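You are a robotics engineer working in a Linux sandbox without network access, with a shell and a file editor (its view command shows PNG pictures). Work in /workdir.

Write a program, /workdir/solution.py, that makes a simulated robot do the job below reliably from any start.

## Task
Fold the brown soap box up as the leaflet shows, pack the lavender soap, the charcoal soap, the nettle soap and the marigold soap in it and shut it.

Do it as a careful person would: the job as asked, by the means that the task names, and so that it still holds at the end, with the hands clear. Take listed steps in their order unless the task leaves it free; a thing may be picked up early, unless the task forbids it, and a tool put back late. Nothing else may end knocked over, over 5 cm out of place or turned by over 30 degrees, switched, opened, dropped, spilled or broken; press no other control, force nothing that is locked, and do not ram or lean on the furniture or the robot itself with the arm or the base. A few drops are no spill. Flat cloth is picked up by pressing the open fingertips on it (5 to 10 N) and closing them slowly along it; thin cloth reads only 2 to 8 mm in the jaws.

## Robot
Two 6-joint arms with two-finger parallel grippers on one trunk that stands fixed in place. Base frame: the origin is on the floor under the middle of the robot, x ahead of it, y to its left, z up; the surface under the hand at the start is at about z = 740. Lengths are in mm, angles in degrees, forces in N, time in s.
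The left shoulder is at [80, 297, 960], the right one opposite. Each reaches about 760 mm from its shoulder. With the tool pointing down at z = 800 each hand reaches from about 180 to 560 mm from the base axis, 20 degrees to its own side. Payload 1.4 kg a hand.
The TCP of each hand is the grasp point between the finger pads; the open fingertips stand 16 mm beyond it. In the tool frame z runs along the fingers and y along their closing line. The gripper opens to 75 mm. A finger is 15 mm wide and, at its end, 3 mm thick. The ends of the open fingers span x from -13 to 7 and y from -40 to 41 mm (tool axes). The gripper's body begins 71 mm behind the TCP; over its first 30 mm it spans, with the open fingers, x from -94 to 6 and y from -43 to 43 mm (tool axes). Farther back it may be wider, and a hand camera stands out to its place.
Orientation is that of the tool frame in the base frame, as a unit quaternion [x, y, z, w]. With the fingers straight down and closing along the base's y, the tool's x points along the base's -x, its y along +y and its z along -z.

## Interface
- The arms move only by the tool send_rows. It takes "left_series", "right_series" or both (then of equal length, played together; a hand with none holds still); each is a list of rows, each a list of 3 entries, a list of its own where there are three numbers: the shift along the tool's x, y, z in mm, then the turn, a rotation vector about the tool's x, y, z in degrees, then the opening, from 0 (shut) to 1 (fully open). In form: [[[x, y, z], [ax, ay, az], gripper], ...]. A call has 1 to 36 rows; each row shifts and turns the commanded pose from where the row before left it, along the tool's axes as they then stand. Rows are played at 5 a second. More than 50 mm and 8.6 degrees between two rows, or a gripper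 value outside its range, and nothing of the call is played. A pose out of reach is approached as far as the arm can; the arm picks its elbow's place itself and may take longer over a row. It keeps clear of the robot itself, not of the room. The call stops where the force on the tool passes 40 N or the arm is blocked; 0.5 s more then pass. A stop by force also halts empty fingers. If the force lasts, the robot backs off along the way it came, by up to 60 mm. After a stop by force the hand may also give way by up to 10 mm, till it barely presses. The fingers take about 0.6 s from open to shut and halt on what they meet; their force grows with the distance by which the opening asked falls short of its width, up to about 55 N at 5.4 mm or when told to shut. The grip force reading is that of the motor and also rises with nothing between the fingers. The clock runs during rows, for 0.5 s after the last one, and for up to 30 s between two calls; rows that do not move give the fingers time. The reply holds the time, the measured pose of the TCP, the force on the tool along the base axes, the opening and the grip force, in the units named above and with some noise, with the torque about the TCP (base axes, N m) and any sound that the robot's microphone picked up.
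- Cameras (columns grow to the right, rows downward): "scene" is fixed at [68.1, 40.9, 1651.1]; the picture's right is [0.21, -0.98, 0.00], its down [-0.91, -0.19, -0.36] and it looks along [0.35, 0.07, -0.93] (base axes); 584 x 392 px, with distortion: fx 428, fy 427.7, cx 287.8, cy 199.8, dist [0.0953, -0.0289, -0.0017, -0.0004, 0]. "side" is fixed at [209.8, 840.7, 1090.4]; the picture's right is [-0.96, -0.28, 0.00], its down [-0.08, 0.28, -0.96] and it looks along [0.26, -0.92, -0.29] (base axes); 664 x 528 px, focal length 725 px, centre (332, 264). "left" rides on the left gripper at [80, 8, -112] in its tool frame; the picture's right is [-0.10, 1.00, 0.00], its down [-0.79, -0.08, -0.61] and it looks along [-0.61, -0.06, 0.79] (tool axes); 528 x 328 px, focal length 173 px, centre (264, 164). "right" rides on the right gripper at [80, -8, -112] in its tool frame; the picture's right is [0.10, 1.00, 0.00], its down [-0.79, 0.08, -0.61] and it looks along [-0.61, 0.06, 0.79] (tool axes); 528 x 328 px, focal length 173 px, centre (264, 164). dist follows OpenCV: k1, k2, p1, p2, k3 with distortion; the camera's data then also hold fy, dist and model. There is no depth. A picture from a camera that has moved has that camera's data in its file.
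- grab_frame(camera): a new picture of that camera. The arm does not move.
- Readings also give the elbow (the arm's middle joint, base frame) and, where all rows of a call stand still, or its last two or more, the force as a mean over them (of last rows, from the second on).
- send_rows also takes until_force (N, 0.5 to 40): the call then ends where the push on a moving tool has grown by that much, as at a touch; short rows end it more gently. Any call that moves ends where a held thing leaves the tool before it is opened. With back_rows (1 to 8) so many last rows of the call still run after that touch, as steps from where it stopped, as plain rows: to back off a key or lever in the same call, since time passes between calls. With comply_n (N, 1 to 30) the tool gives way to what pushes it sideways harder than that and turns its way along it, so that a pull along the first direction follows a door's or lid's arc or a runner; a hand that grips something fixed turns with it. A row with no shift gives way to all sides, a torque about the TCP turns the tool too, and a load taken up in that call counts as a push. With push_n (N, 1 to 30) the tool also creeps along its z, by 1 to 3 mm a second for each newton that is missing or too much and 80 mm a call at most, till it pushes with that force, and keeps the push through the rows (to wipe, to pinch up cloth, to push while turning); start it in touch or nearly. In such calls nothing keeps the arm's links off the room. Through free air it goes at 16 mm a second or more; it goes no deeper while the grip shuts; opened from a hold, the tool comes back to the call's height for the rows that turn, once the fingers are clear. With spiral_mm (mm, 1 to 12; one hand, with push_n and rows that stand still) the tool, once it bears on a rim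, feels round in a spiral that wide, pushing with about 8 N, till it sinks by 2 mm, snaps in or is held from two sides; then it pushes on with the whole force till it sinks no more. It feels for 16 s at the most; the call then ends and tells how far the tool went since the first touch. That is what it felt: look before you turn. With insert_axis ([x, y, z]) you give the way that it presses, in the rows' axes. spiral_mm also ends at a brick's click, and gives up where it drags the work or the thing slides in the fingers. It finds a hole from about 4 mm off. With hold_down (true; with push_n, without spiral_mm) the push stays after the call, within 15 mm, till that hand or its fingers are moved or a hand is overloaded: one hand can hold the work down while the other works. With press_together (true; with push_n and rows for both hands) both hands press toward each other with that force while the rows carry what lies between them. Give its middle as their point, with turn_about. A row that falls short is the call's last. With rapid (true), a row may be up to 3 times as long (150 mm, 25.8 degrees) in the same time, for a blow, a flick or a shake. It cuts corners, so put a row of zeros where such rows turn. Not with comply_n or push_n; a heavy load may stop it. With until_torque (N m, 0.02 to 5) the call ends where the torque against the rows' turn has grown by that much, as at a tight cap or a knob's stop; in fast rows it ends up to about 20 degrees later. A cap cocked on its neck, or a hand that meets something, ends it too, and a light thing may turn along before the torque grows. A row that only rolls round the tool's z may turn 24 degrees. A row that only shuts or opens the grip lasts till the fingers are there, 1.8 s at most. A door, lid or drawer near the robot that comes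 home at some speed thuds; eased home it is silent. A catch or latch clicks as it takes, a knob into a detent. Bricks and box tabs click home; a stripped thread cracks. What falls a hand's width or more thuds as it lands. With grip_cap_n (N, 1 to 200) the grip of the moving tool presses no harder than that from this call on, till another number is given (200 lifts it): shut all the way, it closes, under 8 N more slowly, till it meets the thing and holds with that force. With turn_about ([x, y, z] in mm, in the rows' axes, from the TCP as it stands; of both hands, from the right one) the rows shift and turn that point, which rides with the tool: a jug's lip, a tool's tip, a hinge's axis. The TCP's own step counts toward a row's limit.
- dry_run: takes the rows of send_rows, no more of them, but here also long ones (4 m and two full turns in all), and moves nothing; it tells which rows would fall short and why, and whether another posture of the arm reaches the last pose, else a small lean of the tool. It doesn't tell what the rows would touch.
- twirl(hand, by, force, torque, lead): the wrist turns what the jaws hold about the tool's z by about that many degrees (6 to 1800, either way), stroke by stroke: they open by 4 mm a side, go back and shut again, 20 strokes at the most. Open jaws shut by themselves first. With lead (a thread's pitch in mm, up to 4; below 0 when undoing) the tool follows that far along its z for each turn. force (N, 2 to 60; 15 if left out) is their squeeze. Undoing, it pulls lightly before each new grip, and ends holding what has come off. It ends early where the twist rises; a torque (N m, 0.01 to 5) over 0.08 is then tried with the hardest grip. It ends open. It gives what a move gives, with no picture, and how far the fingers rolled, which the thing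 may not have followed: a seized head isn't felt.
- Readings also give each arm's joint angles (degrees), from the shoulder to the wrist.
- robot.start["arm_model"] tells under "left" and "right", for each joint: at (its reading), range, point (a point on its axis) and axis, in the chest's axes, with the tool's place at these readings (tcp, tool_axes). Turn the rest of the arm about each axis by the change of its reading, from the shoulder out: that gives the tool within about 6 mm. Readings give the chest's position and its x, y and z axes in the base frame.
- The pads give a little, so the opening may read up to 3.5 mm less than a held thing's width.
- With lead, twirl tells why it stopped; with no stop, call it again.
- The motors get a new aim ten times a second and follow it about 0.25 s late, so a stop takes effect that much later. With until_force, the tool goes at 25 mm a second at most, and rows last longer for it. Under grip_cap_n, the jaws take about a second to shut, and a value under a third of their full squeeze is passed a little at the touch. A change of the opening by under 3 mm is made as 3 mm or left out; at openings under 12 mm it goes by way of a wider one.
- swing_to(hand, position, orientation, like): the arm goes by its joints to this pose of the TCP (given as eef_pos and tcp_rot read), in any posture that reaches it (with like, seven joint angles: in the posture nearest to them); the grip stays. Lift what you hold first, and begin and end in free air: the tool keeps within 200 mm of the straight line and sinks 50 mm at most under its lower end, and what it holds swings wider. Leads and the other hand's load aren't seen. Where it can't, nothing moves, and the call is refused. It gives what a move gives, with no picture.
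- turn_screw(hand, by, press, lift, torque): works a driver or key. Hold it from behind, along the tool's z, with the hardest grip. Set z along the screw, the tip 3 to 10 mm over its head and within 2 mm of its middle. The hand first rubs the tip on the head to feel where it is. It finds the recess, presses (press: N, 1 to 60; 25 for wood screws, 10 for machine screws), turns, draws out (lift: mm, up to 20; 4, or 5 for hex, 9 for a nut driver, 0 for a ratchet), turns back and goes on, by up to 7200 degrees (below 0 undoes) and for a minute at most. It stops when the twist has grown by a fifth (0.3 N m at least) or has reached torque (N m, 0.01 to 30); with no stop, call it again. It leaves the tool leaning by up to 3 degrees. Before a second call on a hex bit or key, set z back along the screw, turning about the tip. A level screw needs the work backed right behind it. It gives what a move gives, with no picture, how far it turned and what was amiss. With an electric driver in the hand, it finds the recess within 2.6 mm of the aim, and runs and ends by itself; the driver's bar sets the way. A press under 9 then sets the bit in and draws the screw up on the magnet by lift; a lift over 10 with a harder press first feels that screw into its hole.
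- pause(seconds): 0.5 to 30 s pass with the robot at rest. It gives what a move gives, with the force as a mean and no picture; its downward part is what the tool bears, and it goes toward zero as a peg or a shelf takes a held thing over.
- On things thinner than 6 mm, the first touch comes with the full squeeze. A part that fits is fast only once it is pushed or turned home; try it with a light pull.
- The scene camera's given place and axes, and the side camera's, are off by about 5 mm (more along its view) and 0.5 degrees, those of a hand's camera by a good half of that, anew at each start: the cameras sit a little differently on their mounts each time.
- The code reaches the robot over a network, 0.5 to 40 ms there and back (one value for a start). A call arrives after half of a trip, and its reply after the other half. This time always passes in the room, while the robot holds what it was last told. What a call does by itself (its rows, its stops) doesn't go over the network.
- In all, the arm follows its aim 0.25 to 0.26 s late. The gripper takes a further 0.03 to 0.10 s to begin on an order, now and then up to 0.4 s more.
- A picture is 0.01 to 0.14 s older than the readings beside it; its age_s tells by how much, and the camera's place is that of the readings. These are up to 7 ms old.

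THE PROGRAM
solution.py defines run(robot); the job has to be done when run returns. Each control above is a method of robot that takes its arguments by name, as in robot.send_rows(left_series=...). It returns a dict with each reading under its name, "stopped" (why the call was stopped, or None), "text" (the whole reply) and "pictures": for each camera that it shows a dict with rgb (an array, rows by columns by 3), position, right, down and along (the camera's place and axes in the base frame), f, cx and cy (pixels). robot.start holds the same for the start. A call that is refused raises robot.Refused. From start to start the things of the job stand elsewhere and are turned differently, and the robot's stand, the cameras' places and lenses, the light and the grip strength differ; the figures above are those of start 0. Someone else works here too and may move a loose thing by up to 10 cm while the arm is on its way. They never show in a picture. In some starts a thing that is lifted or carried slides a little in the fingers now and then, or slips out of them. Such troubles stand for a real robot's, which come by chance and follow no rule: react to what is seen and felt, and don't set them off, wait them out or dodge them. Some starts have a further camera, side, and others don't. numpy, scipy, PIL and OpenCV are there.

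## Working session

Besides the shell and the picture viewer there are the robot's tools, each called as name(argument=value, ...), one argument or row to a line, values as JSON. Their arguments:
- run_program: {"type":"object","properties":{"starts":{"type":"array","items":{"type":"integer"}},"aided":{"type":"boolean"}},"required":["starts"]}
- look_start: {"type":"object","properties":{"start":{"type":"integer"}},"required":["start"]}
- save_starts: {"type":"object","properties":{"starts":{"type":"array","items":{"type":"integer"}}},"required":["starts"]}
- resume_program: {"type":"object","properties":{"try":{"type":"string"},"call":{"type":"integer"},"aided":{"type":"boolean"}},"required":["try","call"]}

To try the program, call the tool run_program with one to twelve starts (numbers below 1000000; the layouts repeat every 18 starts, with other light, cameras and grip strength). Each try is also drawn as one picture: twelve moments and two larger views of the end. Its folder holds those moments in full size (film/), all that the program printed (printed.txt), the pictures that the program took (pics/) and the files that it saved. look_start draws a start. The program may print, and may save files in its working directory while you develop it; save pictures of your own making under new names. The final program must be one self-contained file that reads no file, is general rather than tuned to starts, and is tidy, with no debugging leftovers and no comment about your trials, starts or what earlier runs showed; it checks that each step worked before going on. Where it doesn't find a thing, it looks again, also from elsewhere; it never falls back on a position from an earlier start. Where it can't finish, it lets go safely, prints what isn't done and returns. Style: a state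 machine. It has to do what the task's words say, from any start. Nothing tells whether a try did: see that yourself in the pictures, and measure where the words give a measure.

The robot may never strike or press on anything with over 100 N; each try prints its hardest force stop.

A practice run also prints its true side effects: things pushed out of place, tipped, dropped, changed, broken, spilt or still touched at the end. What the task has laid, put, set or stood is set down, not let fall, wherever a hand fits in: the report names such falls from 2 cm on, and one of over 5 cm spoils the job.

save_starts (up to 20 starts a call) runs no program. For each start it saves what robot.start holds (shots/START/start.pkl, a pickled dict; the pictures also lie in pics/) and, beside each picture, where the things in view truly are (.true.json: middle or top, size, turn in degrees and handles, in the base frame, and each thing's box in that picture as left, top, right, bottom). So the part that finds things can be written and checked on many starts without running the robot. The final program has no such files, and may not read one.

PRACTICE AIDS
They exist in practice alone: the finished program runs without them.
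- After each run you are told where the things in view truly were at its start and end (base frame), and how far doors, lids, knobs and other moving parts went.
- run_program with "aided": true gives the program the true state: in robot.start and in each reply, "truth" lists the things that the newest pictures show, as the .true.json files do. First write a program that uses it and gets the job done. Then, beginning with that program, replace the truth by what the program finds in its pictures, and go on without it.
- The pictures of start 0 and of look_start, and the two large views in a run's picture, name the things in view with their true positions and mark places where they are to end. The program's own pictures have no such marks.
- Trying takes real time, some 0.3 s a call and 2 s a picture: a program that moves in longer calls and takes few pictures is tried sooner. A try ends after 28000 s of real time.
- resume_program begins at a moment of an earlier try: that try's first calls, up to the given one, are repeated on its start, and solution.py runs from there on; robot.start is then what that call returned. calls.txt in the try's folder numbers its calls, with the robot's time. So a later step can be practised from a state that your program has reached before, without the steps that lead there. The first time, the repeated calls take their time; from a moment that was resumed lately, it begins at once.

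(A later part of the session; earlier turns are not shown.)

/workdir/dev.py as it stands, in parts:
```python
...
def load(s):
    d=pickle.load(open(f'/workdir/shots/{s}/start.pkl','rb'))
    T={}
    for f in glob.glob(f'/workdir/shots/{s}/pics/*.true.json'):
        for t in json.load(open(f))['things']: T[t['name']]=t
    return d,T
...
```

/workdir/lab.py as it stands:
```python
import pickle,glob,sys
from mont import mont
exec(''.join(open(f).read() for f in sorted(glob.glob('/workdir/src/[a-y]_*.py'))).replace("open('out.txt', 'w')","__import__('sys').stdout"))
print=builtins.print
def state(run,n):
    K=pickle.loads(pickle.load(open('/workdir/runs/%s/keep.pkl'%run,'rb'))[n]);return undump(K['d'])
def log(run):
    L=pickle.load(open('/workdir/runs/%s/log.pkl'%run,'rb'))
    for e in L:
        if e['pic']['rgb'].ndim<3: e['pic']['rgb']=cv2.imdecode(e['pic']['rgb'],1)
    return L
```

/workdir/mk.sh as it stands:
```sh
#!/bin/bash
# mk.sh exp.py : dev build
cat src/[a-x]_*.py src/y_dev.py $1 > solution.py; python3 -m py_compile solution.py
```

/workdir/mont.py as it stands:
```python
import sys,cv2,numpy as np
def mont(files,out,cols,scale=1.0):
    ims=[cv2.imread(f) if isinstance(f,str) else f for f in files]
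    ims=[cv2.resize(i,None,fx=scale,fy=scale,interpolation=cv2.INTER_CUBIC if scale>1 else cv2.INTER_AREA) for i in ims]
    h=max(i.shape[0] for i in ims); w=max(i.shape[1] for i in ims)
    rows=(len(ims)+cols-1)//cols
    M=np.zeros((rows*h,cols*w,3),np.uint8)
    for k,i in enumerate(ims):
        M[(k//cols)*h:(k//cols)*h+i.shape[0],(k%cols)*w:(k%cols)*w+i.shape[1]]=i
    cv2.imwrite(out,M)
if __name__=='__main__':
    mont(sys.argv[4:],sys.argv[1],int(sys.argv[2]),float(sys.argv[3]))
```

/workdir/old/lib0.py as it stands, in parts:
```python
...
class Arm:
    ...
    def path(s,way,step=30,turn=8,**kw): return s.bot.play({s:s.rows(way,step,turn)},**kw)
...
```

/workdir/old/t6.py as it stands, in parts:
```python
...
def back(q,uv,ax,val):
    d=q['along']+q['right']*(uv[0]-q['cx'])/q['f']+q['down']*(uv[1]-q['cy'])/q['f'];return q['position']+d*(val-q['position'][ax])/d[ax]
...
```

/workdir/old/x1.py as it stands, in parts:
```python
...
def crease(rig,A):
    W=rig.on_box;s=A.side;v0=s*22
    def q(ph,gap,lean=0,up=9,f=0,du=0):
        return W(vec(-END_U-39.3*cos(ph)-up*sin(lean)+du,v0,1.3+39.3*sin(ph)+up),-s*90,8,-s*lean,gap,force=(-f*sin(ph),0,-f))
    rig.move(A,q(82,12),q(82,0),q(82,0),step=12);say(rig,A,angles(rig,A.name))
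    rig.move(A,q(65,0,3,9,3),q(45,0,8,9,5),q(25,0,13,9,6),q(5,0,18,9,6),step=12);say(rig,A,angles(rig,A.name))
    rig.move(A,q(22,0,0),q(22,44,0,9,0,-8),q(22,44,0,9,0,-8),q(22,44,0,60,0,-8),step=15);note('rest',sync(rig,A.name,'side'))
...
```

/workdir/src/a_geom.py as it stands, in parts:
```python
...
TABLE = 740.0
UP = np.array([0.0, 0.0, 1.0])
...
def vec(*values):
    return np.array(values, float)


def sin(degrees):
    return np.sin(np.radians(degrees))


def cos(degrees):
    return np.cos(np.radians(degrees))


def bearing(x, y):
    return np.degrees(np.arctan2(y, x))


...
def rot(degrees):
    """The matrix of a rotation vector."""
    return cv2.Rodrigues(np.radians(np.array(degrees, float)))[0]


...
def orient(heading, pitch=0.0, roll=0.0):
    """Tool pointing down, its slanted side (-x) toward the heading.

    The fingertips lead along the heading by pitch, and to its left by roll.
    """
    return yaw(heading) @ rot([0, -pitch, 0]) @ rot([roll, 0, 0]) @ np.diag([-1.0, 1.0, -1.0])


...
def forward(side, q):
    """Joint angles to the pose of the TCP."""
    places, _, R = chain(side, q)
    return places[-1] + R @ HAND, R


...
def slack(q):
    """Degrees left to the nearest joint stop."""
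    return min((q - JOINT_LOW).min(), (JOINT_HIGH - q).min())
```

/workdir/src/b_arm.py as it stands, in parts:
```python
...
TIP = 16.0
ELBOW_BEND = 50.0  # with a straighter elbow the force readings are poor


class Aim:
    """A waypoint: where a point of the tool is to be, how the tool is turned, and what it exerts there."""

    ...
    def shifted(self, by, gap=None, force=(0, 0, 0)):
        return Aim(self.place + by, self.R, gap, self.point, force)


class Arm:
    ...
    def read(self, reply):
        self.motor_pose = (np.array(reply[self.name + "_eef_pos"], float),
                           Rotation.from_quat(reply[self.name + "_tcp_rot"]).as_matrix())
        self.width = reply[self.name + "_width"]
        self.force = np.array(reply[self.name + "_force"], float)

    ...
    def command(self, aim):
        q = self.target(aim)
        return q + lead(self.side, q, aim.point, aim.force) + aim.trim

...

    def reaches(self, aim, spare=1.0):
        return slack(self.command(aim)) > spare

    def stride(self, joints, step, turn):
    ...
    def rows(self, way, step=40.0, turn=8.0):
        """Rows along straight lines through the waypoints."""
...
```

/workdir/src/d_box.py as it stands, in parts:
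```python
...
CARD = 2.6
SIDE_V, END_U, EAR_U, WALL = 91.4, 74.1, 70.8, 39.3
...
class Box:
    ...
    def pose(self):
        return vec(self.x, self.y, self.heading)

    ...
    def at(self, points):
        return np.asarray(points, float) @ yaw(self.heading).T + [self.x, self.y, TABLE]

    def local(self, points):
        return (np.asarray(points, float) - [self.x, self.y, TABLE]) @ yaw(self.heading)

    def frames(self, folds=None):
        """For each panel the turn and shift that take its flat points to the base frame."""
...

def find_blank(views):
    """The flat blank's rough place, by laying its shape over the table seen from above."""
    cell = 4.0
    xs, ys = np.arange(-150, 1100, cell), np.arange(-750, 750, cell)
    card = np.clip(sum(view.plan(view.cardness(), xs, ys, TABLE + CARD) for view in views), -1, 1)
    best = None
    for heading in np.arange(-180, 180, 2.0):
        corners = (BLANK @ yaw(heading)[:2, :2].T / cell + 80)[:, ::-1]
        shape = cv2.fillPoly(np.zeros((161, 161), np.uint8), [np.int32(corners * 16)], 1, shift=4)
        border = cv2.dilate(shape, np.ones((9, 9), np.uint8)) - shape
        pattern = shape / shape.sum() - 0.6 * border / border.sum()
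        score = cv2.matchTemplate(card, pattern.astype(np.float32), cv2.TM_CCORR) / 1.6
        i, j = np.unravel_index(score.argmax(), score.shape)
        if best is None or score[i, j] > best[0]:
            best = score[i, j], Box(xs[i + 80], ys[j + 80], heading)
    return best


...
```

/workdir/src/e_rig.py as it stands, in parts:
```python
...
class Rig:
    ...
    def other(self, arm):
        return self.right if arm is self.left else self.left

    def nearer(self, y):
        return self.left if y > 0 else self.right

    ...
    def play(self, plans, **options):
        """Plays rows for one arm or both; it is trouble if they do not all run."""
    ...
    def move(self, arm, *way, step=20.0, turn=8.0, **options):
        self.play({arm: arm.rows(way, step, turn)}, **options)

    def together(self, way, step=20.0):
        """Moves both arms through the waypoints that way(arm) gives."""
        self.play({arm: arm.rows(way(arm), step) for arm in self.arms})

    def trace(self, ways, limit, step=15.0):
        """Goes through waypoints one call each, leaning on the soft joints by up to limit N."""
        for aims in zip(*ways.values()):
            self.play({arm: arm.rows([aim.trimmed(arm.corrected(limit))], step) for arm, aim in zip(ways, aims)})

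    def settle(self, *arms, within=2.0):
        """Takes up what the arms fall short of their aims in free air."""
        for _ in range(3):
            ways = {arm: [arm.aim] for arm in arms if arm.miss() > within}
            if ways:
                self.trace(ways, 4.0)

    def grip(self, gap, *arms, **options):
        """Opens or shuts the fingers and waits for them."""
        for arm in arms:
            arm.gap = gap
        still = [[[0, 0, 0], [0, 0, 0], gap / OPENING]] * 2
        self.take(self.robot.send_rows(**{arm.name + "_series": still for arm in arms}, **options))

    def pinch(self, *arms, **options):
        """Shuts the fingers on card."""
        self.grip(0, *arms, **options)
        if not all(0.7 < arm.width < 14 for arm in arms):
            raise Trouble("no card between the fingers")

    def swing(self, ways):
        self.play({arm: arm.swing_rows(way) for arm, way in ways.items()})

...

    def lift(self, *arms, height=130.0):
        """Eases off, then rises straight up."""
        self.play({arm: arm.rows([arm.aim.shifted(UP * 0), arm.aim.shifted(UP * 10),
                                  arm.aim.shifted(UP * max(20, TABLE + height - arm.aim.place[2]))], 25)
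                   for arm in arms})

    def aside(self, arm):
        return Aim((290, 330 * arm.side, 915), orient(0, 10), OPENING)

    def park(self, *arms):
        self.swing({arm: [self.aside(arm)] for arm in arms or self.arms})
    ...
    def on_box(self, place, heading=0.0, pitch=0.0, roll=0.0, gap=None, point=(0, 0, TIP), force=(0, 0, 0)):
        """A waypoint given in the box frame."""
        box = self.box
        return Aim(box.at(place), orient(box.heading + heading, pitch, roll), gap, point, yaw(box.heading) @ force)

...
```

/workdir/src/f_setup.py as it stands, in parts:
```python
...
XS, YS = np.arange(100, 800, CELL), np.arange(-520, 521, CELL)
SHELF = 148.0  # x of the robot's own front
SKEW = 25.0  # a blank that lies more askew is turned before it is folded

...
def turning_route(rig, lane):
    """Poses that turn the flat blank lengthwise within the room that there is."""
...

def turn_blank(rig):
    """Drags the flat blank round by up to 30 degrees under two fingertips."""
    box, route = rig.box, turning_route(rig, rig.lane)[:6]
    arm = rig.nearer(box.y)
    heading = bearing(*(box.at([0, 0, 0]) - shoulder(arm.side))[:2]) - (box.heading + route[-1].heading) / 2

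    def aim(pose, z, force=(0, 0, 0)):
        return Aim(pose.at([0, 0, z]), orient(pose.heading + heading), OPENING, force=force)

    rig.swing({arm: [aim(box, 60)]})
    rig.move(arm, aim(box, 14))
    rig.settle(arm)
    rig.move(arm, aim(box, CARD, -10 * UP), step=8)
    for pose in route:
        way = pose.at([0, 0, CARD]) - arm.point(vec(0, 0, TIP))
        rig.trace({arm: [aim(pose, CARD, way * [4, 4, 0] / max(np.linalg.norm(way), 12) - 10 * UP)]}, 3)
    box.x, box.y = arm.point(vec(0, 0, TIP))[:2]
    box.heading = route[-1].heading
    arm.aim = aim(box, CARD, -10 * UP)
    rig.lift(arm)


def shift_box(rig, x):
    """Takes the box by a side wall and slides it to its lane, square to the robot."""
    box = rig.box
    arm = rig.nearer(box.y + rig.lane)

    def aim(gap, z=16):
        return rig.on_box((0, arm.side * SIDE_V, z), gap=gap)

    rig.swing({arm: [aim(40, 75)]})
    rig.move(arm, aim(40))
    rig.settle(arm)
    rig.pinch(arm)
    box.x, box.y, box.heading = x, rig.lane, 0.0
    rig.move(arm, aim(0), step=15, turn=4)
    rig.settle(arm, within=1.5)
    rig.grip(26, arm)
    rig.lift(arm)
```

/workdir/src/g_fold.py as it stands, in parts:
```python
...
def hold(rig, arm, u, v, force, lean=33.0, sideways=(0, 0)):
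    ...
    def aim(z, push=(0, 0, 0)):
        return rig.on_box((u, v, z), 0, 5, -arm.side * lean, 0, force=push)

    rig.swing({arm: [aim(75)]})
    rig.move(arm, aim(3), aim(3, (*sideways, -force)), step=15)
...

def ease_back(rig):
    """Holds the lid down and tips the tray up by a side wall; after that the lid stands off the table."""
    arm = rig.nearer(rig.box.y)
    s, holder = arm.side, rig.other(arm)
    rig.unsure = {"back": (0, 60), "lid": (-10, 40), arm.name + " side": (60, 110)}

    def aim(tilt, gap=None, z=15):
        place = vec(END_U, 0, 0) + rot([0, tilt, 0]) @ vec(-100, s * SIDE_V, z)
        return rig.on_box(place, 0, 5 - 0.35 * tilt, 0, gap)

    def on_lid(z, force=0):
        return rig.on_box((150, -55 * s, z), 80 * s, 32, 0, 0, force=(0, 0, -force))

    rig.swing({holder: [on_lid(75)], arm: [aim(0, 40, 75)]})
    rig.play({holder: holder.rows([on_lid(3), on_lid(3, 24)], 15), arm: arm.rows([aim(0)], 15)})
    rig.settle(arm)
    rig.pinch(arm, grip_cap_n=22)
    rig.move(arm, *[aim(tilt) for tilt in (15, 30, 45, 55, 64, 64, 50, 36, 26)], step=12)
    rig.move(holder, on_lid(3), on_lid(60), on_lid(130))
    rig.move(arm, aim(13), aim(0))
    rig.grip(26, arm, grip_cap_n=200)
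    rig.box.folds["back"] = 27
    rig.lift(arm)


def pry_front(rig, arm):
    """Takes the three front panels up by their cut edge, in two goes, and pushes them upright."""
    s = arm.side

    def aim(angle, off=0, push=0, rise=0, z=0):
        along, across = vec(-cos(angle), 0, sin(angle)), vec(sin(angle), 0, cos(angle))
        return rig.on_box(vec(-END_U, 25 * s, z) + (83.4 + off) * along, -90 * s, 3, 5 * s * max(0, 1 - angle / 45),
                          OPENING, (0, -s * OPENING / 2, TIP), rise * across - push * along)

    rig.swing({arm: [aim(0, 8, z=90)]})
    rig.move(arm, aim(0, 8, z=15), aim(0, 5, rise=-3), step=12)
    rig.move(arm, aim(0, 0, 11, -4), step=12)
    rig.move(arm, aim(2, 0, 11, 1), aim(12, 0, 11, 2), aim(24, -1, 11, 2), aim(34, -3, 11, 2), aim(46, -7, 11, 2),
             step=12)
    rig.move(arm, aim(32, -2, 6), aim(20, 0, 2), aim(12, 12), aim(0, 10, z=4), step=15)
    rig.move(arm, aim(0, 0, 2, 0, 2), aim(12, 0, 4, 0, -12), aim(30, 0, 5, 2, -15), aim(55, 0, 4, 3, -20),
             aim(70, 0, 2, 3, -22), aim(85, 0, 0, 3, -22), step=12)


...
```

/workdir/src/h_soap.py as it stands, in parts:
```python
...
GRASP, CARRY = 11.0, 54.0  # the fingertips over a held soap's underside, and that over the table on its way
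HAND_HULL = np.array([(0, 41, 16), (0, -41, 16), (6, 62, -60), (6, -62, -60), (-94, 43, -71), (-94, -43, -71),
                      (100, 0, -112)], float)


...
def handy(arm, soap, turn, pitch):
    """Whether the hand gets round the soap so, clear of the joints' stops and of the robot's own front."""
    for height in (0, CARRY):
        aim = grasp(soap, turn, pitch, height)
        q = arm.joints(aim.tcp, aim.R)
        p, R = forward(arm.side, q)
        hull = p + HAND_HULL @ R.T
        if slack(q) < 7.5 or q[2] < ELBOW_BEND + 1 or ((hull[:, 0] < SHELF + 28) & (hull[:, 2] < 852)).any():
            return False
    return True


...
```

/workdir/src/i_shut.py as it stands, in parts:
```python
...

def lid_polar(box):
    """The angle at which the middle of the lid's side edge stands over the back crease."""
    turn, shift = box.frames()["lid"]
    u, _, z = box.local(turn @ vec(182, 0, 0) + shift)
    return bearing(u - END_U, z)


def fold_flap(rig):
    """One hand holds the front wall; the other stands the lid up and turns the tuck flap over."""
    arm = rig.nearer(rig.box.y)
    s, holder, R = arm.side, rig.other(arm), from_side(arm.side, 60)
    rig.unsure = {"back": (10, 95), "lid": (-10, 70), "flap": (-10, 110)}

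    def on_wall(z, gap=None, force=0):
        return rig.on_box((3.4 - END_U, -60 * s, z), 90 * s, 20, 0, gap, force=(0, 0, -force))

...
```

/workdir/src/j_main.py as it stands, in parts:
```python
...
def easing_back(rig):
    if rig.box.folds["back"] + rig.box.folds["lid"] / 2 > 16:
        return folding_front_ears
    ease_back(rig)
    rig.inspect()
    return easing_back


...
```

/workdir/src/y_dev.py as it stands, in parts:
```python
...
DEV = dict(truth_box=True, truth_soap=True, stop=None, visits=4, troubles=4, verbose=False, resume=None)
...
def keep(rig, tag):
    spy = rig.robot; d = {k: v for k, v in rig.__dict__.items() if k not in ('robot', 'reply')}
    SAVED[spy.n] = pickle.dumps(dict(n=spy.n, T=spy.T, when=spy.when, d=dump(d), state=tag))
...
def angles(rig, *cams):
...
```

```bash
cd /workdir; cat > outs.sh <<'E'
#!/bin/bash
# outs.sh NNN [starts]: print out.txt of a batch
for D in $(ls -d runs/$1_start${2:-*}/ | sort -V); do echo "#### $D"; cat $D/out.txt 2>/dev/null| sed "s/\.0\b//g; s/  */ /g" | cut -c1-${W:-220}; tail -4 $D/printed.txt | cut -c1-300; done
E
chmod +x outs.sh; ./outs.sh 069
```

```text
#### runs/069_start4/
== surveying 0
survey 312,-64,3.9 edge 160 room [148. 603.] stations [320. 395. 345.]
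off [ 2.7 2.1 -0.1]
== clearing 42
 > carry_soap 43 nettle 
 right (304,-232,-14) ->(490,-225) (0, 0, 0)
 T 312,-64,3.9 
== turning 67
== raising_sides 67
 > raise_side 67 left
 T 312,-64,3.9 LS=85 LFE=-35 LBE=-35 
 > raise_side 100 right
 ! 102 None ["left hand out of reach, approached as far as the arm can: row 10 (row 10: the arm would meet the robot's body; short by 4 mm and 1 degrees)"]
 l 102 aim [-12.6 25.1 17.2] tip [-12.6 25.1 17.2] rot [0. 0. 0.] F [-0.5 3.4 17. ] w 0 
 r 102 aim [ -39.8 -264. 175. ] tip [ -40.6 -262.5 171.8] rot [ 0.2 -0. 0.6] F [ 0.4 -0.3 -0.6] w 74.9 
## TROUBLE 105 raising_sides Trouble('a pose is out of reach')
 T 299,-43,1.9 
 > raise_side 115 right
 ! 117 None ["left hand out of reach, approached as far as the arm can: row 9 (row 9: the arm would meet the robot's body; short by 13 mm and 2 degrees)"]
 l 117 aim [-11.6 23.9 17.9] tip [-11.6 23.9 17.9] rot [0. 0. 0.] F [-0.4 3.8 13.6] w 0 
 r 117 aim [ -18.3 -286.6 175. ] tip [ -19. -284.9 172.4] rot [0.5 0.4 0.4] F [ 0.3 0.1 -1.1] w 74.9 
## TROUBLE 120 raising_sides Trouble('a pose is out of reach')
 T 294,-33,0.9 
 > raise_side 130 right
 ! 132 None ["left hand out of reach, approached as far as the arm can: row 7 (row 7: the arm would meet the robot's body; short by 4 mm and 1 degrees)"]
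 l 132 aim [-11. 23.9 18.2] tip [-11. 23.9 18.2] rot [0. 0. 0.] F [-3.2 4. 8.9] w 0 
 r 132 aim [ -8.5 -297. 175. ] tip [ -8.8 -295.3 172.6] rot [0.2 0.1 0.6] F [ 0.4 -0.1 -1.8] w 74.9 
## TROUBLE 135 raising_sides Trouble('a pose is out of reach')
 T 291,-27,-0.1 
 > raise_side 145 right
 ! 147 None ["left hand out of reach, approached as far as the arm can: row 7 (row 7: the arm would meet the robot's body; short by 6 mm and 1 degrees)"]
 l 147 aim [-11.4 24. 18.5] tip [-11.4 24. 18.5] rot [0. 0. 0.] F [-1.1 2.7 7.1] w 0 
 r 147 aim [ -0.3 -303.1 175. ] tip [ -0.7 -302.4 172.8] rot [0.1 0.2 0.5] F [ 0.1 0.3 -1.4] w 74.9 
## TROUBLE 150 raising_sides Trouble('a pose is out of reach')
 T 290,-24,-0.1 
GAVE UP raising_sides
#### runs/069_start9/
== surveying 0
survey 377,38,3.7 edge 215 room [175. 661.] stations [360 395 345]
off [ 2.9 4.3 -0.3]
== clearing 42
 > carry_soap 43 nettle 
 right (361,-170,147) ->(360,-170) (180, 360, 0)
 T 377,38,3.7 
== turning 69
== raising_sides 69
 > raise_side 69 left
 T 377,38,3.7 LS=87 LFE=-39 LBE=-39 
 > raise_side 101 right
 T 377,37,3.7 RS=86 RFE=-36 RBE=-36 
== folding_back_ears 134
 > shift_box 134 360
 T 364,20,0.7 
 > fold_ear 149 left 1
 T 362,22,1.7 LS=84 LBE=93 
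 > fold_ear 172 right 1
 T 362,21,1.7 RBE=94 
== easing_back 194
 > ease_back 194
 T 363,21,1.7 LS=87 
 > ease_back 209
 ! 213 stopped in row 12 (left hand): the held thing left the tool; the commanded pose is now the measured one ['stopped in row 12 (left hand): the held thing left the tool; the commanded pose is now the measured one']
 l 213 aim [ 32.7 92.7 106.7] tip [ 32.7 92.7 106.7] rot [0. 0. 0.] F [ 0.4 -0.5 -0.4] w 0 
 r 213 aim [150. -55. 3.] [ 0. 0. -24.] tip [153.9 -51.6 9.5] rot [ 1.3 -0.7 0.1] F [ 3.1 0.5 -0.1] w 0 
## TROUBLE 216 easing_back Trouble('stopped in row 12 (left hand): the held thing left the tool; the commanded pose is now the measured one')
 T 363,22,0.7 L=5 
 > ease_back 226
 T 368,22,0.7 
 > ease_back 241
 T 372,20,0.7 
GAVE UP easing_back
#### runs/069_start12/
== surveying 0
survey 404,59,-38.1 edge 215 room [175. 667.] stations [360 395 345]
off [ 0.6 0.2 -0.1]
== clearing 42
 > carry_soap 43 lavender 
 left (347,275,-130) ->(275,290) (180, 360, 0)
 T 404,59,-38.1 
== turning 68
 > turn_blank 68
 T 389,38,-33.1 
 > turn_blank 85
 T 388,27,-31.1 
 > turn_blank 104
 T 387,25,-31.1 
 > turn_blank 121
 T 387,24,-31.1 
 > turn_blank 138
 T 387,23,-31.1 
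 > turn_blank 155
 T 387,23,-30.1 
GAVE UP turning
```

```bash
cd /workdir; cat > /tmp/r.py <<'E'
import sys; sys.path.insert(0,'/workdir')
from lab import *
K=pickle.load(open('runs/069_start4/keep.pkl','rb')); print(list(K))
for n in (67,100,115,130,145):
    d=state('069_start4',n); rig=object.__new__(Rig); rig.__dict__.update(d); rig.left,rig.right=rig.arms
    s=1 if n==67 else -1; arm=rig.right if n==67 else rig.left
    for f in (0,12,25):
        aim=rig.on_box((-10,-15*s,3),0,5,-arm.side*35,0,force=(0,6*s*f/25,-f)); p,R=forward(arm.side,arm.command(aim)); h=p+HAND_HULL@R.T
        print(n,f,h[-1],end='  ')
    print(arm.joint_error,arm.base_error)
E
python3 /tmp/r.py; cat runs/069_start4/calls.txt | sed -n 98,104p
```

```text
[0, 42, 61, 67, 100, 115, 130, 145, 160]
67 0 [ 200.4 -162.8  839.9]  67 12 [ 190.1 -169.5  826.4]  67 25 [ 178.1 -178.2  813.4]  [-0.   0.3  0.1 -0.4  1.7 -0.8] [-1.8  4.6  3.6]
100 0 [188.5  16.7 835. ]  100 12 [173.7  31.4 812.6]  100 25 [156.3  50.4 791.5]  [-0.1  0.3  0.4 -1.9  0.5  2.1] [-2.8  4.5  5.2]
115 0 [178.6  42.  835. ]  115 12 [165.   55.3 815.5]  115 25 [149.   72.3 797.2]  [-0.1  0.3  0.4 -1.9  0.5  2.1] [-2.8  4.5  5.2]
130 0 [175.2  54.  835. ]  130 12 [162.1  66.7 816.8]  130 25 [146.7  82.8 799.6]  [-0.1  0.3  0.4 -1.9  0.5  2.1] [-2.8  4.5  5.2]
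145 0 [173.9  62.1 835. ]  145 12 [161.   74.3 817.5]  145 25 [146.1  89.8 801. ]  [-0.1  0.3  0.4 -1.9  0.5  2.1] [-2.8  4.5  5.2]
98 117.9 s grab_frame
99 121.0 s send_rows
100 121.0 s grab_frame
101 123.6 s send_rows
102 126.1 s send_rows
103 126.2 s grab_frame
104 126.2 s grab_frame
```

```bash
cd /workdir; python3 - <<'E'
import re
def sub(f,a,b,c=1):
    s=open(f).read(); assert a in s,(f,a); open(f,'w').write(s.replace(a,b,c))
sub('src/b_arm.py','''ELBOW_BEND = 50.0  # with a straighter elbow the force readings are poor
''','''ELBOW_BEND = 50.0  # with a straighter elbow the force readings are poor
SHELF = 148.0  # x of the robot's own front
HAND_HULL = np.array([(0, 41, 16), (0, -41, 16), (6, 62, -60), (6, -62, -60), (-94, 43, -71), (-94, -43, -71),
                      (100, 0, -112)], float)
''')
sub('src/b_arm.py','''    def reaches(self, aim, spare=1.0):
        return slack(self.command(aim)) > spare
''','''    def clear(self, q):
        """Whether the hand keeps off the robot's own front with these joint angles."""
        p, R = forward(self.side, q)
        hull = p + HAND_HULL @ R.T
        return ((hull[:, 0] > SHELF + 27) | (hull[:, 2] > 852)).all()
''')
sub('src/h_soap.py','''HAND_HULL = np.array([(0, 41, 16), (0, -41, 16), (6, 62, -60), (6, -62, -60), (-94, 43, -71), (-94, -43, -71),
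                      (100, 0, -112)], float)
''','')
sub('src/h_soap.py','''        p, R = forward(arm.side, q)
        hull = p + HAND_HULL @ R.T
        if slack(q) < 7.5 or q[2] < ELBOW_BEND + 1 or ((hull[:, 0] < SHELF + 28) & (hull[:, 2] < 852)).any():
''','''        if slack(q) < 7.5 or q[2] < ELBOW_BEND + 1 or not arm.clear(q):
''')
sub('src/f_setup.py','''SHELF = 148.0  # x of the robot's own front
''','')
s=open('src/f_setup.py').read()
i=s.index('def turn_blank'); j=s.index('def shift_box')
s=s[:i]+'''def turn_blank(rig):
    """Drags the flat blank round by up to 30 degrees under a fingertip of each hand."""
    box, route = rig.box, turning_route(rig, rig.lane)[:6]
    spots = np.array([(u, v, CARD) for u in (-100, -50, 0, 50, 135, 185) for v in (-70, 0, 70)])
    places = route[len(route) // 2].at(spots)
    spots = {arm: spots[np.argmax(np.minimum(arm.side * places[:, 1], 130) - 0.6 * abs(places[:, 0] - 390))]
             for arm in rig.arms}

    def aim(arm, pose, height=0, force=(0, 0, 0)):
        return Aim(pose.at(spots[arm]) + height * UP, orient(-65 * arm.side, 28), 0, force=force)

    def dragging(arm, start, end):
        way = end.at(spots[arm]) - start.at(spots[arm])
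        return aim(arm, end, 0, 4 * way / max(np.linalg.norm(way), 5) - 7 * UP)

    rig.swing({arm: [aim(arm, box, 60)] for arm in rig.arms})
    rig.together(lambda arm: [aim(arm, box, 12)])
    rig.settle(*rig.arms)
    rig.together(lambda arm: [aim(arm, box, 0, -7 * UP)], 8)
    rig.trace({arm: [dragging(arm, *step) for step in zip([box] + route, route)] for arm in rig.arms}, 4)
    rig.together(lambda arm: [aim(arm, route[-1], 0, -7 * UP)])
    box.x, box.y, box.heading = route[-1].pose
    rig.lift(*rig.arms)


'''+s[j:]
open('src/f_setup.py','w').write(s)
sub('src/g_fold.py','''        return rig.on_box((u, v, z), 0, 5, -arm.side * lean, 0, force=push)

''','''        return rig.on_box((u, v, z), 0, 3, -arm.side * lean, 0, force=push)

    while u < 45 and not arm.clear(arm.command(aim(3, (*sideways, -force)))):
        u += 5
''')
s=open('src/g_fold.py').read()
i=s.index('def ease_back'); j=s.index('def pry_front')
s=s[:i]+'''def tip_tray(rig):
    """Holds the back wall down and tips the tray up by a side wall; after that the lid stands off the table."""
    arm = rig.nearer(rig.box.y)
    s, holder = arm.side, rig.other(arm)
    rig.unsure = {"back": (0, 45), "lid": (-10, 30), arm.name + " side": (60, 110)}

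    def aim(tilt, gap=None, z=16, pull=0):
        place = vec(END_U, 0, 0) + rot([0, tilt, 0]) @ vec(-75, s * SIDE_V, z)
        return rig.on_box(place, 0, 10 - 0.7 * tilt, 0, gap, force=pull * vec(sin(tilt), 0, cos(tilt)))

    def on_back(z, force=0):
        return rig.on_box((92, 0, z), 85 * s, 32, 0, 0, force=(0, 0, -force))

    rig.swing({holder: [on_back(75)], arm: [aim(0, 40, 75)]})
    rig.play({holder: holder.rows([on_back(12)]), arm: arm.rows([aim(0)])})
    rig.settle(*rig.arms)
    rig.move(holder, on_back(3), on_back(3, 27), step=15)
    rig.pinch(arm)
    rig.trace({arm: [aim(tilt, pull=4) for tilt in (12, 24, 36, 45)]}, 4)
    rig.move(arm, aim(30), aim(16))
    rig.move(holder, on_back(3), on_back(20), on_back(130))
    rig.move(arm, aim(0))
    rig.grip(26, arm)
    rig.box.folds["back"] = 18
    rig.lift(arm)


def raise_back(rig):
    """Gets a fingertip under a wing and stands the lid up; it springs about half way back."""
    arm = rig.nearer(rig.box.y)
    s, holder, rise = arm.side, rig.other(arm), lid_rise(rig.box)
    rig.unsure = {"back": (5, 70), "lid": (-10, 40), arm.name + " wing": (-10, 30)}

    def aim(angle, v, force=0):
        along, across = vec(cos(angle), 0, sin(angle)), vec(-sin(angle), 0, cos(angle))
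        return rig.on_box(vec(END_U, s * v, 0) + 112 * along - 6 * across, 0, 5, -42 * s, 0, force=force * across)

    def on_base(z, force=0):
        return rig.on_box((10, 0, z), 85 * s, 28, 0, 0, force=(0, 0, -force))

    low = max(6.5, rise - 12)
    rig.swing({holder: [on_base(75)], arm: [aim(low, 150).shifted(60 * UP, 0)]})
    rig.play({holder: holder.rows([on_base(3), on_base(3, 22)], 15), arm: arm.rows([aim(low, 150)], 15)})
    rig.settle(arm)
    rig.move(arm, aim(low, 100), aim(low + 20, 92, 1), *[aim(angle, 92, 2.5) for angle in (45, 60, 75, 90, 102)],
             step=15)
    rig.move(arm, aim(75, 92), aim(50, 92), aim(35, 95), aim(35, 150))
    rig.box.folds["back"] = 39
    rig.lift(arm, holder)


'''+s[j:]
open('src/g_fold.py','w').write(s)
s=open('src/i_shut.py').read()
i=s.index('def lid_polar'); j=s.index('def fold_flap')
s=(s[:i]+s[j:]).replace('lid_polar','lid_rise')
open('src/i_shut.py','w').write(s)
sub('src/d_box.py','''def find_blank''','''def lid_rise(box):
    """The angle at which the middle of the lid stands over the back crease."""
    turn, shift = box.frames()["lid"]
    u, _, z = box.local(turn @ vec(182, 0, CARD / 2) + shift)
    return bearing(u - END_U, z - CARD / 2)


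def find_blank''')
sub('src/j_main.py','''    if rig.box.folds["back"] + rig.box.folds["lid"] / 2 > 16:
        return folding_front_ears
    ease_back(rig)
''','''    if lid_rise(rig.box) > 29:
        return folding_front_ears
    if lid_rise(rig.box) > 9:
        raise_back(rig)
    else:
        tip_tray(rig)
''')
sub('src/y_dev.py','ease_back','tip_tray raise_back')
E
cat > sub.py <<'E'
def sub(f,a,b,c=1):
    f=f if '/' in f else [__import__('glob').glob('/workdir/src/%s*.py'%f)][0][0]
    s=open(f).read(); assert a in s,(f,a); open(f,'w').write(s.replace(a,b,c))
def subdef(f,name,new,until=None):
    f=__import__('glob').glob('/workdir/src/%s*.py'%f)[0]
    s=open(f).read(); i=s.index('def %s('%name); ind=s[s.rfind('\n',0,i)+1:i]; i-=len(ind)
    import re
    m=re.search(r'\n\n+(?=%s\S)'%(' {0,%d}'%len(ind)),s[i:]); j=i+m.start() if m else len(s)-1
    open(f,'w').write(s[:i]+new.strip('\n')+s[j:])
E
cat > e.py <<'E'
DEV.update(verbose={'tip_tray':lambda a:[a.name],'raise_back':lambda a:[],'turn_blank':lambda a:[]},resume=('069_start9',194))
E
./mk.sh e.py
```

```text
(no output)
```

resume_program(
  try="069_start9",
  call=194,
  aided=true,
)

```text
start 9: the program ran to its end; ended at 384 s after 135 calls; force stops 0; side effects: none; picture: runs/070_start9/film.png
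truly, at the start (base frame, mm): brown soap box middle [374.0, 34.0, 741.0], turned -86.0 degrees; lavender soap middle [606.0, 240.0, 752.0], turned -57.0 degrees; brown soap box inside top [376.0, 34.0, 743.0], turned -86.0 degrees; charcoal soap middle [328.0, 259.0, 752.0], turned 31.0 degrees; nettle soap middle [359.0, -174.0, 752.0], turned 147.0 degrees; marigold soap middle [561.0, -206.0, 752.0], turned 85.0 degrees; brown soap box right front ear middle [287.0, -84.0, 741.0], turned to 0.0 degrees (shut 90.0, open 0.0); brown soap box right side middle [382.0, -77.0, 741.0], turned to 0.0 degrees (shut 90.0, open 0.0); brown soap box left front ear middle [271.0, 138.0, 741.0], turned to 0.0 degrees (shut 90.0, open 0.0); brown soap box front wall middle [280.0, 27.0, 741.0], turned to -0.0 degrees (shut 90.0, open 0.0); brown soap box wall top middle [258.0, 25.0, 741.0], turned to -0.0 degrees (shut 90.0, open 0.0); brown soap box left side middle [366.0, 145.0, 741.0], turned to 0.0 degrees (shut 90.0, open 0.0); brown soap box inner wall middle [235.0, 24.0, 741.0], turned to -0.0 degrees (shut 90.0, open 0.0); brown soap box right back ear middle [475.0, -70.0, 741.0], turned to 0.0 degrees (shut 90.0, open 0.0); brown soap box back wall middle [467.0, 41.0, 741.0], turned to -0.0 degrees (shut 90.0, open 0.0); brown soap box left back ear middle [459.0, 151.0, 741.0], turned to 0.0 degrees (shut 90.0, open 0.0)
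truly, at the end (base frame, mm): brown soap box middle [385.0, 30.0, 741.0], turned -91.0 degrees; lavender soap middle [606.0, 240.0, 752.0], turned -57.0 degrees; brown soap box inside top [386.0, 30.0, 743.0], turned -91.0 degrees; charcoal soap middle [328.0, 259.0, 752.0], turned 31.0 degrees; nettle soap middle [359.0, -173.0, 752.0], turned 180.0 degrees; marigold soap middle [561.0, -206.0, 752.0], turned 85.0 degrees; gift crate middle [408.0, 450.0, 756.0], turned -90.0 degrees; brown soap box left front ear middle [296.0, 139.0, 760.0], turned to -38.4 degrees (shut 90.0, open 0.0); brown soap box left side middle [386.0, 122.0, 761.0], turned to 86.8 degrees (shut 90.0, open 0.0); brown soap box right front ear middle [293.0, -76.0, 760.0], turned to -35.8 degrees (shut 90.0, open 0.0); brown soap box left back ear middle [455.0, 99.0, 762.0], turned to 92.9 degrees (shut 90.0, open 0.0); brown soap box right side middle [383.0, -64.0, 761.0], turned to 84.9 degrees (shut 90.0, open 0.0); brown soap box front wall middle [291.0, 31.0, 742.0], turned to 0.1 degrees (shut 90.0, open 0.0); brown soap box wall top middle [268.0, 31.0, 742.0], turned to -0.0 degrees (shut 90.0, open 0.0); brown soap box inner wall middle [245.0, 32.0, 742.0], turned to -0.0 degrees (shut 90.0, open 0.0); brown soap box left lid wing middle [550.0, 129.0, 806.0], turned to 7.9 degrees (shut 90.0, open 0.0)
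truly, parts that move: brown soap box right front ear turns from 90 (shut) to 0 (open) degrees: 0 at the start, -52.9 to 0 on the way, -35.8 at the end; brown soap box right side turns from 90 (shut) to 0 (open) degrees: 0 at the start, 0 to 154.3 on the way, 84.9 at the end; brown soap box left front ear turns from 90 (shut) to 0 (open) degrees: 0 at the start, -78.7 to 0 on the way, -38.4 at the end; brown soap box front wall turns from 90 (shut) to 0 (open) degrees: -0 at the start, -0 to 0.2 on the way, 0.1 at the end; brown soap box wall top turns from 90 (shut) to 0 (open) degrees: -0 at the start, -0 to -0 on the way, -0 at the end; brown soap box left side turns from 90 (shut) to 0 (open) degrees: 0 at the start, 0 to 161 on the way, 86.8 at the end; brown soap box inner wall turns from 90 (shut) to 0 (open) degrees: -0 at the start, -0 to -0 on the way, -0 at the end; brown soap box right back ear turns from 90 (shut) to 0 (open) degrees: 0 at the start, -52.9 to 172.1 on the way, 93.8 at the end
```

```bash
cd /workdir; ./outs.sh 070
```

```text
#### runs/070_start9/
== easing_back 194
 > tip_tray 194
 r 196 aim [92. -0. 75.] tip [92.3 -0.2 74.6] rot [-0.4 0.2 -0.2] F [-5.8 -4.2 -0.3] w 0 [LBE=93 LFE=-38 LS=84 RBE=94 RS=85 box=359,17,741/2/0]
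 l 197 aim [-0.9 91.4 75. ] tip [-4.6 92.6 75.6] rot [-0.3 0.3 -0.5] F [-1.1 0.5 0.6] w 39.8 []
 r 199 aim [92. -0. 12.] tip [92.9 1.7 12.2] rot [-0.3 -0.1 -0.1] F [-4.8 -3.8 2.6] w 0 []
 l 200 aim [-0.9 91.4 16. ] tip [-2.9 90. 20. ] rot [-0.5 0.1 -0.4] F [ 0.5 -0. 1.9] w 39.8 []
 l 202 aim [-0.9 91.4 16. ] tip [-2.3 93. 14.2] rot [0.4 0.3 0. ] F [-1.7 0.9 1. ] w 39.8 []
 l 204 aim [-0.9 91.4 16. ] tip [ 1. 91.9 14.3] rot [ 0. -0.1 0.1] F [-3.1 1.1 -0.4] w 39.8 []
 l 206 aim [-0.9 91.4 16. ] tip [ 0.8 91.4 14.5] rot [ 0. -0.1 -0. ] F [ 0. 0.3 -0.7] w 39.8 []
 r 208 aim [92. -0. 3.] [ 0. 0. -27.] tip [87.2 -4. -2.5] rot [-1.5 1. -0.3] F [ 2.5 1. 27.2] w 0 [L=0]
 l 211 aim [ 4.1 91.4 31.2] [0.8 0. 3.9] tip [ 2.3 93.2 25.1] rot [0.2 0.3 0. ] F [-7.1 4.4 -5.1] w 2 [BW=8 LS=90 box=360,17,752/2/8]
 l 213 aim [12.1 91.4 45.1] [ 1.6 -0. 3.7] tip [ 6.8 92.7 37.3] rot [ 0.8 0.8 -0.1] F [ -4.6 0.7 -10.2] w 2 [BW=15 LS=91 L=2 box=362,17,765/2/17]
 l 215 aim [22.8 91.4 57. ] [2.4 0. 3.2] tip [18. 94.3 50.7] rot [ 0.6 1.1 -1.1] F [ 9.7 -5.6 -11.4] w 2 [BW=21 L=6 box=369,20,778/1/26]
 l 217 aim [32.4 91.4 64.3] [ 2.8 -0. 2.8] tip [26.4 97.7 53. ] rot [-2.5 -4.7 -1.3] F [-16.6 7.7 -10.9] w 2 [BW=20 LS=86 RLW=1 box=373,24,780/-2/27]
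 l 219 aim [ 6.4 91.4 36.1] tip [12.7 97.4 27.7] rot [ 0.6 -0.7 -2.9] F [ 2.4 0.8 -2.3] w 2 [BW=10 LS=90 L=1 box=366,24,755/-1/10]
 ! 220 None ['right hand out of reach, approached as far as the arm can: row 11 (row 11: the arm would meet the other arm; short by 5 mm and 0 degrees)']
 l 220 aim [ 6.4 91.4 36.1] tip [11.6 95.1 27.9] rot [ 0.3 -0.7 -0.9] F [ 1.5 -0.5 -2.2] w 2 
 r 220 aim [91.6 -8.3 63. ] tip [91.6 -8.3 63. ] rot [0. 0. 0.] F [ 8.8 3.9 -1.2] w 0 
## TROUBLE 223 easing_back Trouble('a pose is out of reach')
 l 229 aim [ 3.8 124.9 140. ] tip [ 0.9 128.7 141.5] rot [0.4 0.1 0.2] F [-5.7 2.3 -0.7] w 75 [BW=6 FW=-0 LS=87 RFE=-36 box=368,21,742/1/0]
 r 230 aim [ -3.8 -124.9 140. ] tip [ -3.6 -128.2 140.3] rot [-0.4 0.2 -0.6] F [-6.2 -1.4 -0.8] w 74.8 []
 l 235 aim [-62.5 310.6 175. ] tip [-59.9 311.3 175. ] rot [-0.1 -0.4 -0.2] F [5.8 0.6 0.3] w 75 []
 r 236 aim [ -82.5 -349.1 175. ] tip [ -78.4 -347.8 175.3] rot [-0.1 -0.3 0.4] F [2.8 0.3 0.2] w 74.8 []
 T 371,25,0.7 B=6 LS=87 LFE=-38 LBE=93 RS=85 RFE=-36 RBE=94 
 > tip_tray 237
 r 239 aim [92. -0. 75.] tip [90.4 1.4 76.6] rot [-0.2 0.1 -0.5] F [-6.9 -4.3 0. ] w 0 [L=-0]
 l 240 aim [-0.9 91.4 75. ] tip [-4.1 94.2 75.8] rot [-0.2 0.4 -0.1] F [-2.4 1.7 -0.8] w 40 []
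 r 242 aim [92. -0. 12.] tip [92.5 1.8 15.1] rot [-0.1 -0.2 -0.4] F [-3.9 -1. 1.5] w 0 []
 l 243 aim [-0.9 91.4 16. ] tip [ 0.2 92.3 18.6] rot [-0.3 0.1 0.1] F [-0.5 -0.2 2.2] w 40 []
 l 245 aim [-0.9 91.4 16. ] tip [ 0.2 90.9 16.8] rot [-0.2 -0.2 0. ] F [-0.2 1. 0.8] w 40 []
 r 246 aim [92. -0. 12.] tip [90.6 0. 11.1] rot [-0. -0.1 0. ] F [-7.1 -2.8 2.6] w 0 []
 r 248 aim [92. -0. 3.] [ 0. 0. -27.] tip [84.9 -5.4 -1.9] rot [-1.1 1.3 -0.2] F [ 3.5 1.4 27.2] w 0 [BW=5 L=0 box=368,21,747/1/5]
 l 251 aim [ 4.1 91.4 31.2] [0.8 0. 3.9] tip [ 1.8 91.2 26.4] rot [ 0.8 -0.3 0. ] F [ 4.4 -2.4 -7.8] w 2 [BW=12 LS=91 box=370,21,757/1/12]
 l 253 aim [12.1 91.4 45.1] [1.6 0. 3.7] tip [ 7.4 93. 37.9] rot [-0.1 1.5 0.3] F [-8.6 3.3 -8.7] w 2 [BW=22 LS=90 box=374,21,770/1/22]
 l 255 aim [22.8 91.4 57. ] [ 2.4 -0. 3.2] tip [19.1 96.6 46.7] rot [ 0.8 0.2 -1.6] F [-15.7 5.6 -10.5] w 2 [BW=29 L=1 box=381,25,779/-1/29]
 l 257 aim [32.4 91.4 64.3] [2.8 0. 2.8] tip [29.5 98.2 52.7] rot [-2.7 -6.3 -0.8] F [ 4.4 -1.2 -13.9] w 2 [LS=85 box=385,28,781/-3/30]
 l 259 aim [ 6.4 91.4 36.1] tip [13.4 97.8 28.6] rot [ 0.3 -1.5 -2.6] F [ 9.8 -1.2 -6.3] w 2 [BW=14 LS=90 box=376,28,759/-2/14]
 ! 260 None ['right hand out of reach, approached as far as the arm can: row 12 (row 12: the arm would meet the other arm; short by 5 mm and 0 degrees)']
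 l 260 aim [ 6.4 91.4 36.1] tip [11.6 95.3 28.5] rot [ 0.4 -1.3 -0.9] F [ 1.7 0.9 -1.8] w 2 
 r 260 aim [91.9 -7.6 62.6] tip [91.9 -7.6 62.6] rot [0. 0. 0.] F [-1.4 0.5 -1.2] w 0 
## TROUBLE 263 easing_back Trouble('a pose is out of reach')
 l 269 aim [ 1.6 125. 140. ] tip [ -0.5 128.6 138.8] rot [0.3 0.4 0.4] F [-1. 0.3 -1.5] w 75 [BW=9 FW=0 LS=87 box=377,25,741/0/0]
 r 270 aim [ -1.6 -125. 140. ] tip [ -4.1 -127.1 140.8] rot [-0.4 0.3 -0.4] F [-4.4 -2.3 -0.8] w 74.5 []
 l 275 aim [-77. 305.7 175. ] tip [-75.5 305. 174.1] rot [-0.2 -0.4 -0.2] F [5.8 0. 2.3] w 75 []
 r 276 aim [ -85.4 -354.3 175. ] tip [ -83.2 -352.6 175.2] rot [ 0.3 -0.1 0.2] F [-2.2 1.3 -1.2] w 74.5 []
 T 380,29,-0.3 B=9 
 > tip_tray 277
 r 279 aim [92. 0. 75.] tip [91.9 -2.5 76. ] rot [-0.1 -0.1 -0.3] F [-6.7 -3.9 0.3] w 0 [L=-0]
 l 280 aim [-0.9 91.4 75. ] tip [-5.3 90.5 73.6] rot [-0.3 0.6 -0.2] F [-1.6 0.8 0.1] w 40 []
 r 282 aim [92. 0. 12.] tip [92.5 -0.6 15.3] rot [ 0.1 -0.4 -0.2] F [-5.4 -3.8 1.6] w 0 []
 l 283 aim [-0.9 91.4 16. ] tip [-2.1 88.8 18.3] rot [-0.5 0.2 -0.1] F [ 0. -0.3 2.6] w 40 []
 l 285 aim [-0.9 91.4 16. ] tip [-0.7 90.7 16.5] rot [-0.2 -0.1 -0. ] F [-3.5 1.4 2.6] w 40 []
 r 286 aim [92. 0. 12.] tip [91.2 -0.8 11.1] rot [-0.2 0. 0.1] F [-6.9 -4.6 1.9] w 0 []
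 r 288 aim [92. 0. 3.] [ 0. 0. -27.] tip [85.6 -6. -3.5] rot [-1.6 1.2 -0.1] F [ 2.3 -0.5 27.2] w 0 [BW=7 box=378,25,751/0/7]
 l 291 aim [ 4.1 91.4 31.2] [0.8 0. 3.9] tip [ 2.3 93. 27.2] rot [-0.1 0.6 0.3] F [-0.6 -0.3 -6.5] w 2 [BW=15 LS=90 L=0 box=380,25,761/0/15]
 l 293 aim [12.1 91.4 45.1] [ 1.6 -0. 3.7] tip [ 6.7 93.2 37.7] rot [0.7 1.4 0.2] F [-12. 4. -7.1] w 2 [BW=24 LS=91 box=383,25,772/0/24]
 l 295 aim [22.8 91.4 57. ] [2.4 0. 3.2] tip [20.1 97. 46.8] rot [-0.2 -1.3 -1.4] F [-12.2 5.1 -8.9] w 2 [BW=28 LS=89 L=2 box=391,30,780/-2/30]
 l 297 aim [32.4 91.4 64.3] [2.8 0. 2.8] tip [26.7 98.5 49.4] rot [-2.9 -7.6 -0.9] F [ -1. 0.9 -12.1] w 2 [LS=86 box=394,32,781/-4/30]
 l 299 aim [ 6.4 91.4 36.1] tip [14.6 96.8 30.2] rot [-0.2 -1.6 -2.2] F [ 9.3 -1.9 -4.5] w 2 [BW=16 LS=90 L=1 box=386,32,762/-3/16]
 ! 300 None ['right hand out of reach, approached as far as the arm can: row 13 (row 13: the arm would meet the other arm; short by 14 mm and 0 degrees)']
 l 300 aim [ 6.4 91.4 36.1] tip [10.2 96.2 29. ] rot [ 0. -0.8 -0.7] F [-0.6 1.3 -1.8] w 2 
 r 300 aim [92.4 -8.4 68.1] tip [92.4 -8.4 68.1] rot [0. 0. 0.] F [ 1.5 1.6 -0.8] w 0 
## TROUBLE 303 easing_back Trouble('a pose is out of reach')
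 l 309 aim [ -0.6 125. 140. ] tip [ -1.9 124.2 140.7] rot [0.2 0.1 0.3] F [ 5.9 -1.5 0.9] w 75 [BW=10 LS=87 box=385,30,741/-1/0]
 r 310 aim [ 0.6 -125. 140. ] tip [ -2.2 -125.8 140. ] rot [-0.1 0.3 -0.4] F [-1.9 -1.5 -0.4] w 74.5 []
 l 315 aim [-91.3 300.3 175. ] tip [-88.1 297.7 174.5] rot [-0.5 -0. -0.1] F [ 2.7 0. -1.3] w 75 []
 r 316 aim [ -88.3 -359.7 175. ] tip [ -85.8 -360.3 174.3] rot [-0.1 -0.2 0.4] F [ 3.2 -0.5 1.6] w 74.5 []
 T 388,34,-1.3 
 > raise_back 317
 r 318 aim [10. 0. 75.] tip [10.5 -3.1 73.2] rot [-0. 0.2 -0.4] F [-5.8 -3.5 0.5] w 0 []
 l 318 aim [186.1 150. 66.7] tip [185.2 154.2 73. ] rot [ -2.7 -15.8 0.1] F [ 2.1 -0.6 0.8] w 0 []
 r 319 aim [10. 0. 3.] [ 0. 0. -22.] tip [ 8.5 -4.3 1.6] rot [-1.1 0.2 -0.2] F [ 0.3 -1.2 22.7] w 0 []
 l 319 aim [186.1 150. 6.7] tip [185. 152. 8.8] rot [ -2.9 -14.7 0.2] F [-1.4 0.7 1.1] w 0 []
 l 320 aim [186.1 150. 6.7] tip [185.9 150.3 6.3] rot [ -3. -14.9 -0.1] F [-4.2 0.5 1.5] w 0 []
 l 321 aim [ 56.7 92. 110.8] [-2.4 -0. -0.5] tip [ 78.6 107.2 98.3] rot [ 3.1 -4.4 1. ] F [13. 2.8 -3. ] w 0 []
 l 322 aim [169.3 150. 59.3] tip [169.2 148.5 55.9] rot [ -2. -10.9 0. ] F [1.3 0. 0. ] w 0 []
 l 323 aim [169.3 150. 130. ] tip [168.4 148.5 124.1] rot [ -2.7 -13. -0.1] F [ 1.9 0.6 -0.2] w 0 []
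 r 323 aim [ 10. 0. 130.] tip [ 9.6 -1. 126.8] rot [-0.4 0.2 -0.1] F [ 5.7 4.7 -1.3] w 0 []
 l 324 aim [ -2.8 125. 140. ] tip [ -3. 127.4 140.4] rot [-0.1 0.2 0. ] F [ 3.2 0.3 -0.8] w 74.8 []
 r 324 aim [ 2.8 -125. 140. ] tip [ 6. -121. 137.1] rot [-0. -0.1 -0. ] F [2.3 1.3 0.5] w 74.5 []
 l 328 aim [-104.4 293.5 175. ] tip [-101.5 291.3 175.3] rot [-0.2 -0.2 -0.3] F [5. 1.2 1.7] w 74.8 []
 r 328 aim [ -89.9 -366.3 175. ] tip [ -89.4 -365. 172.5] rot [ 0.3 -0.3 0.6] F [ 4. -0.1 1.5] w 74.5 []
 T 388,34,-1.3 B=34 LW=8 
GAVE UP easing_back
```

```bash
cd /workdir; python3 - <<'E'
from sub import *
sub('g_','''vec(-75, s * SIDE_V, z)
        return rig.on_box(place, 0, 10 - 0.7 * tilt, 0''','''vec(-68, s * SIDE_V, z)
        return rig.on_box(place, 0, 23 - tilt, 0''')
sub('g_','def aim(tilt, gap=None, z=16, pull=0)','def aim(tilt, gap=None, z=18, pull=0)')
sub('g_','return rig.on_box((92, 0, z), 85 * s','return rig.on_box((96, -8 * s, z), 85 * s')
sub('g_','''for tilt in (12, 24, 36, 45)]}, 4)
    rig.move(arm, aim(30), aim(16))
    rig.move(holder, on_back(3), on_back(20), on_back(130))
    rig.move(arm, aim(0))
    rig.grip(26, arm)
    rig.box.folds["back"] = 18
    rig.lift(arm)''','''for tilt in (12, 24, 33, 39)]}, 4)
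    rig.move(arm, aim(28), aim(14))
    rig.move(holder, on_back(3), on_back(16))
    rig.move(arm, aim(0))
    rig.grip(26, arm)
    rig.box.folds["back"] = 12
    rig.lift(arm, holder)''')
subdef('e_','lift','''
    def lift(self, *arms, height=130.0):
        """Eases off, rises straight up over the walls, and goes on up away from the other hand."""
        def way(arm):
            z = arm.aim.place[2] - TABLE
            rises = (0, 0), (0, 10), (0, max(20, 58 - z)), (35 * arm.side, max(30, height - z))
            return [arm.aim.shifted(vec(0, aside, rise)) for aside, rise in rises]

        self.play({arm: arm.rows(way(arm), 25) for arm in arms})
''')
sub('j_','lid_rise(rig.box) > 9','lid_rise(rig.box) > 6')
sub('j_','lid_rise(rig.box) > 29','lid_rise(rig.box) > 26')
sub('g_','low = max(6.5, rise - 12)','low = max(4.5, rise - 12)')
E
cat > e.py <<'E'
DEV.update(verbose={'turn_blank':lambda a:[]})
E
./mk.sh e.py
```

```text
(no output)
```

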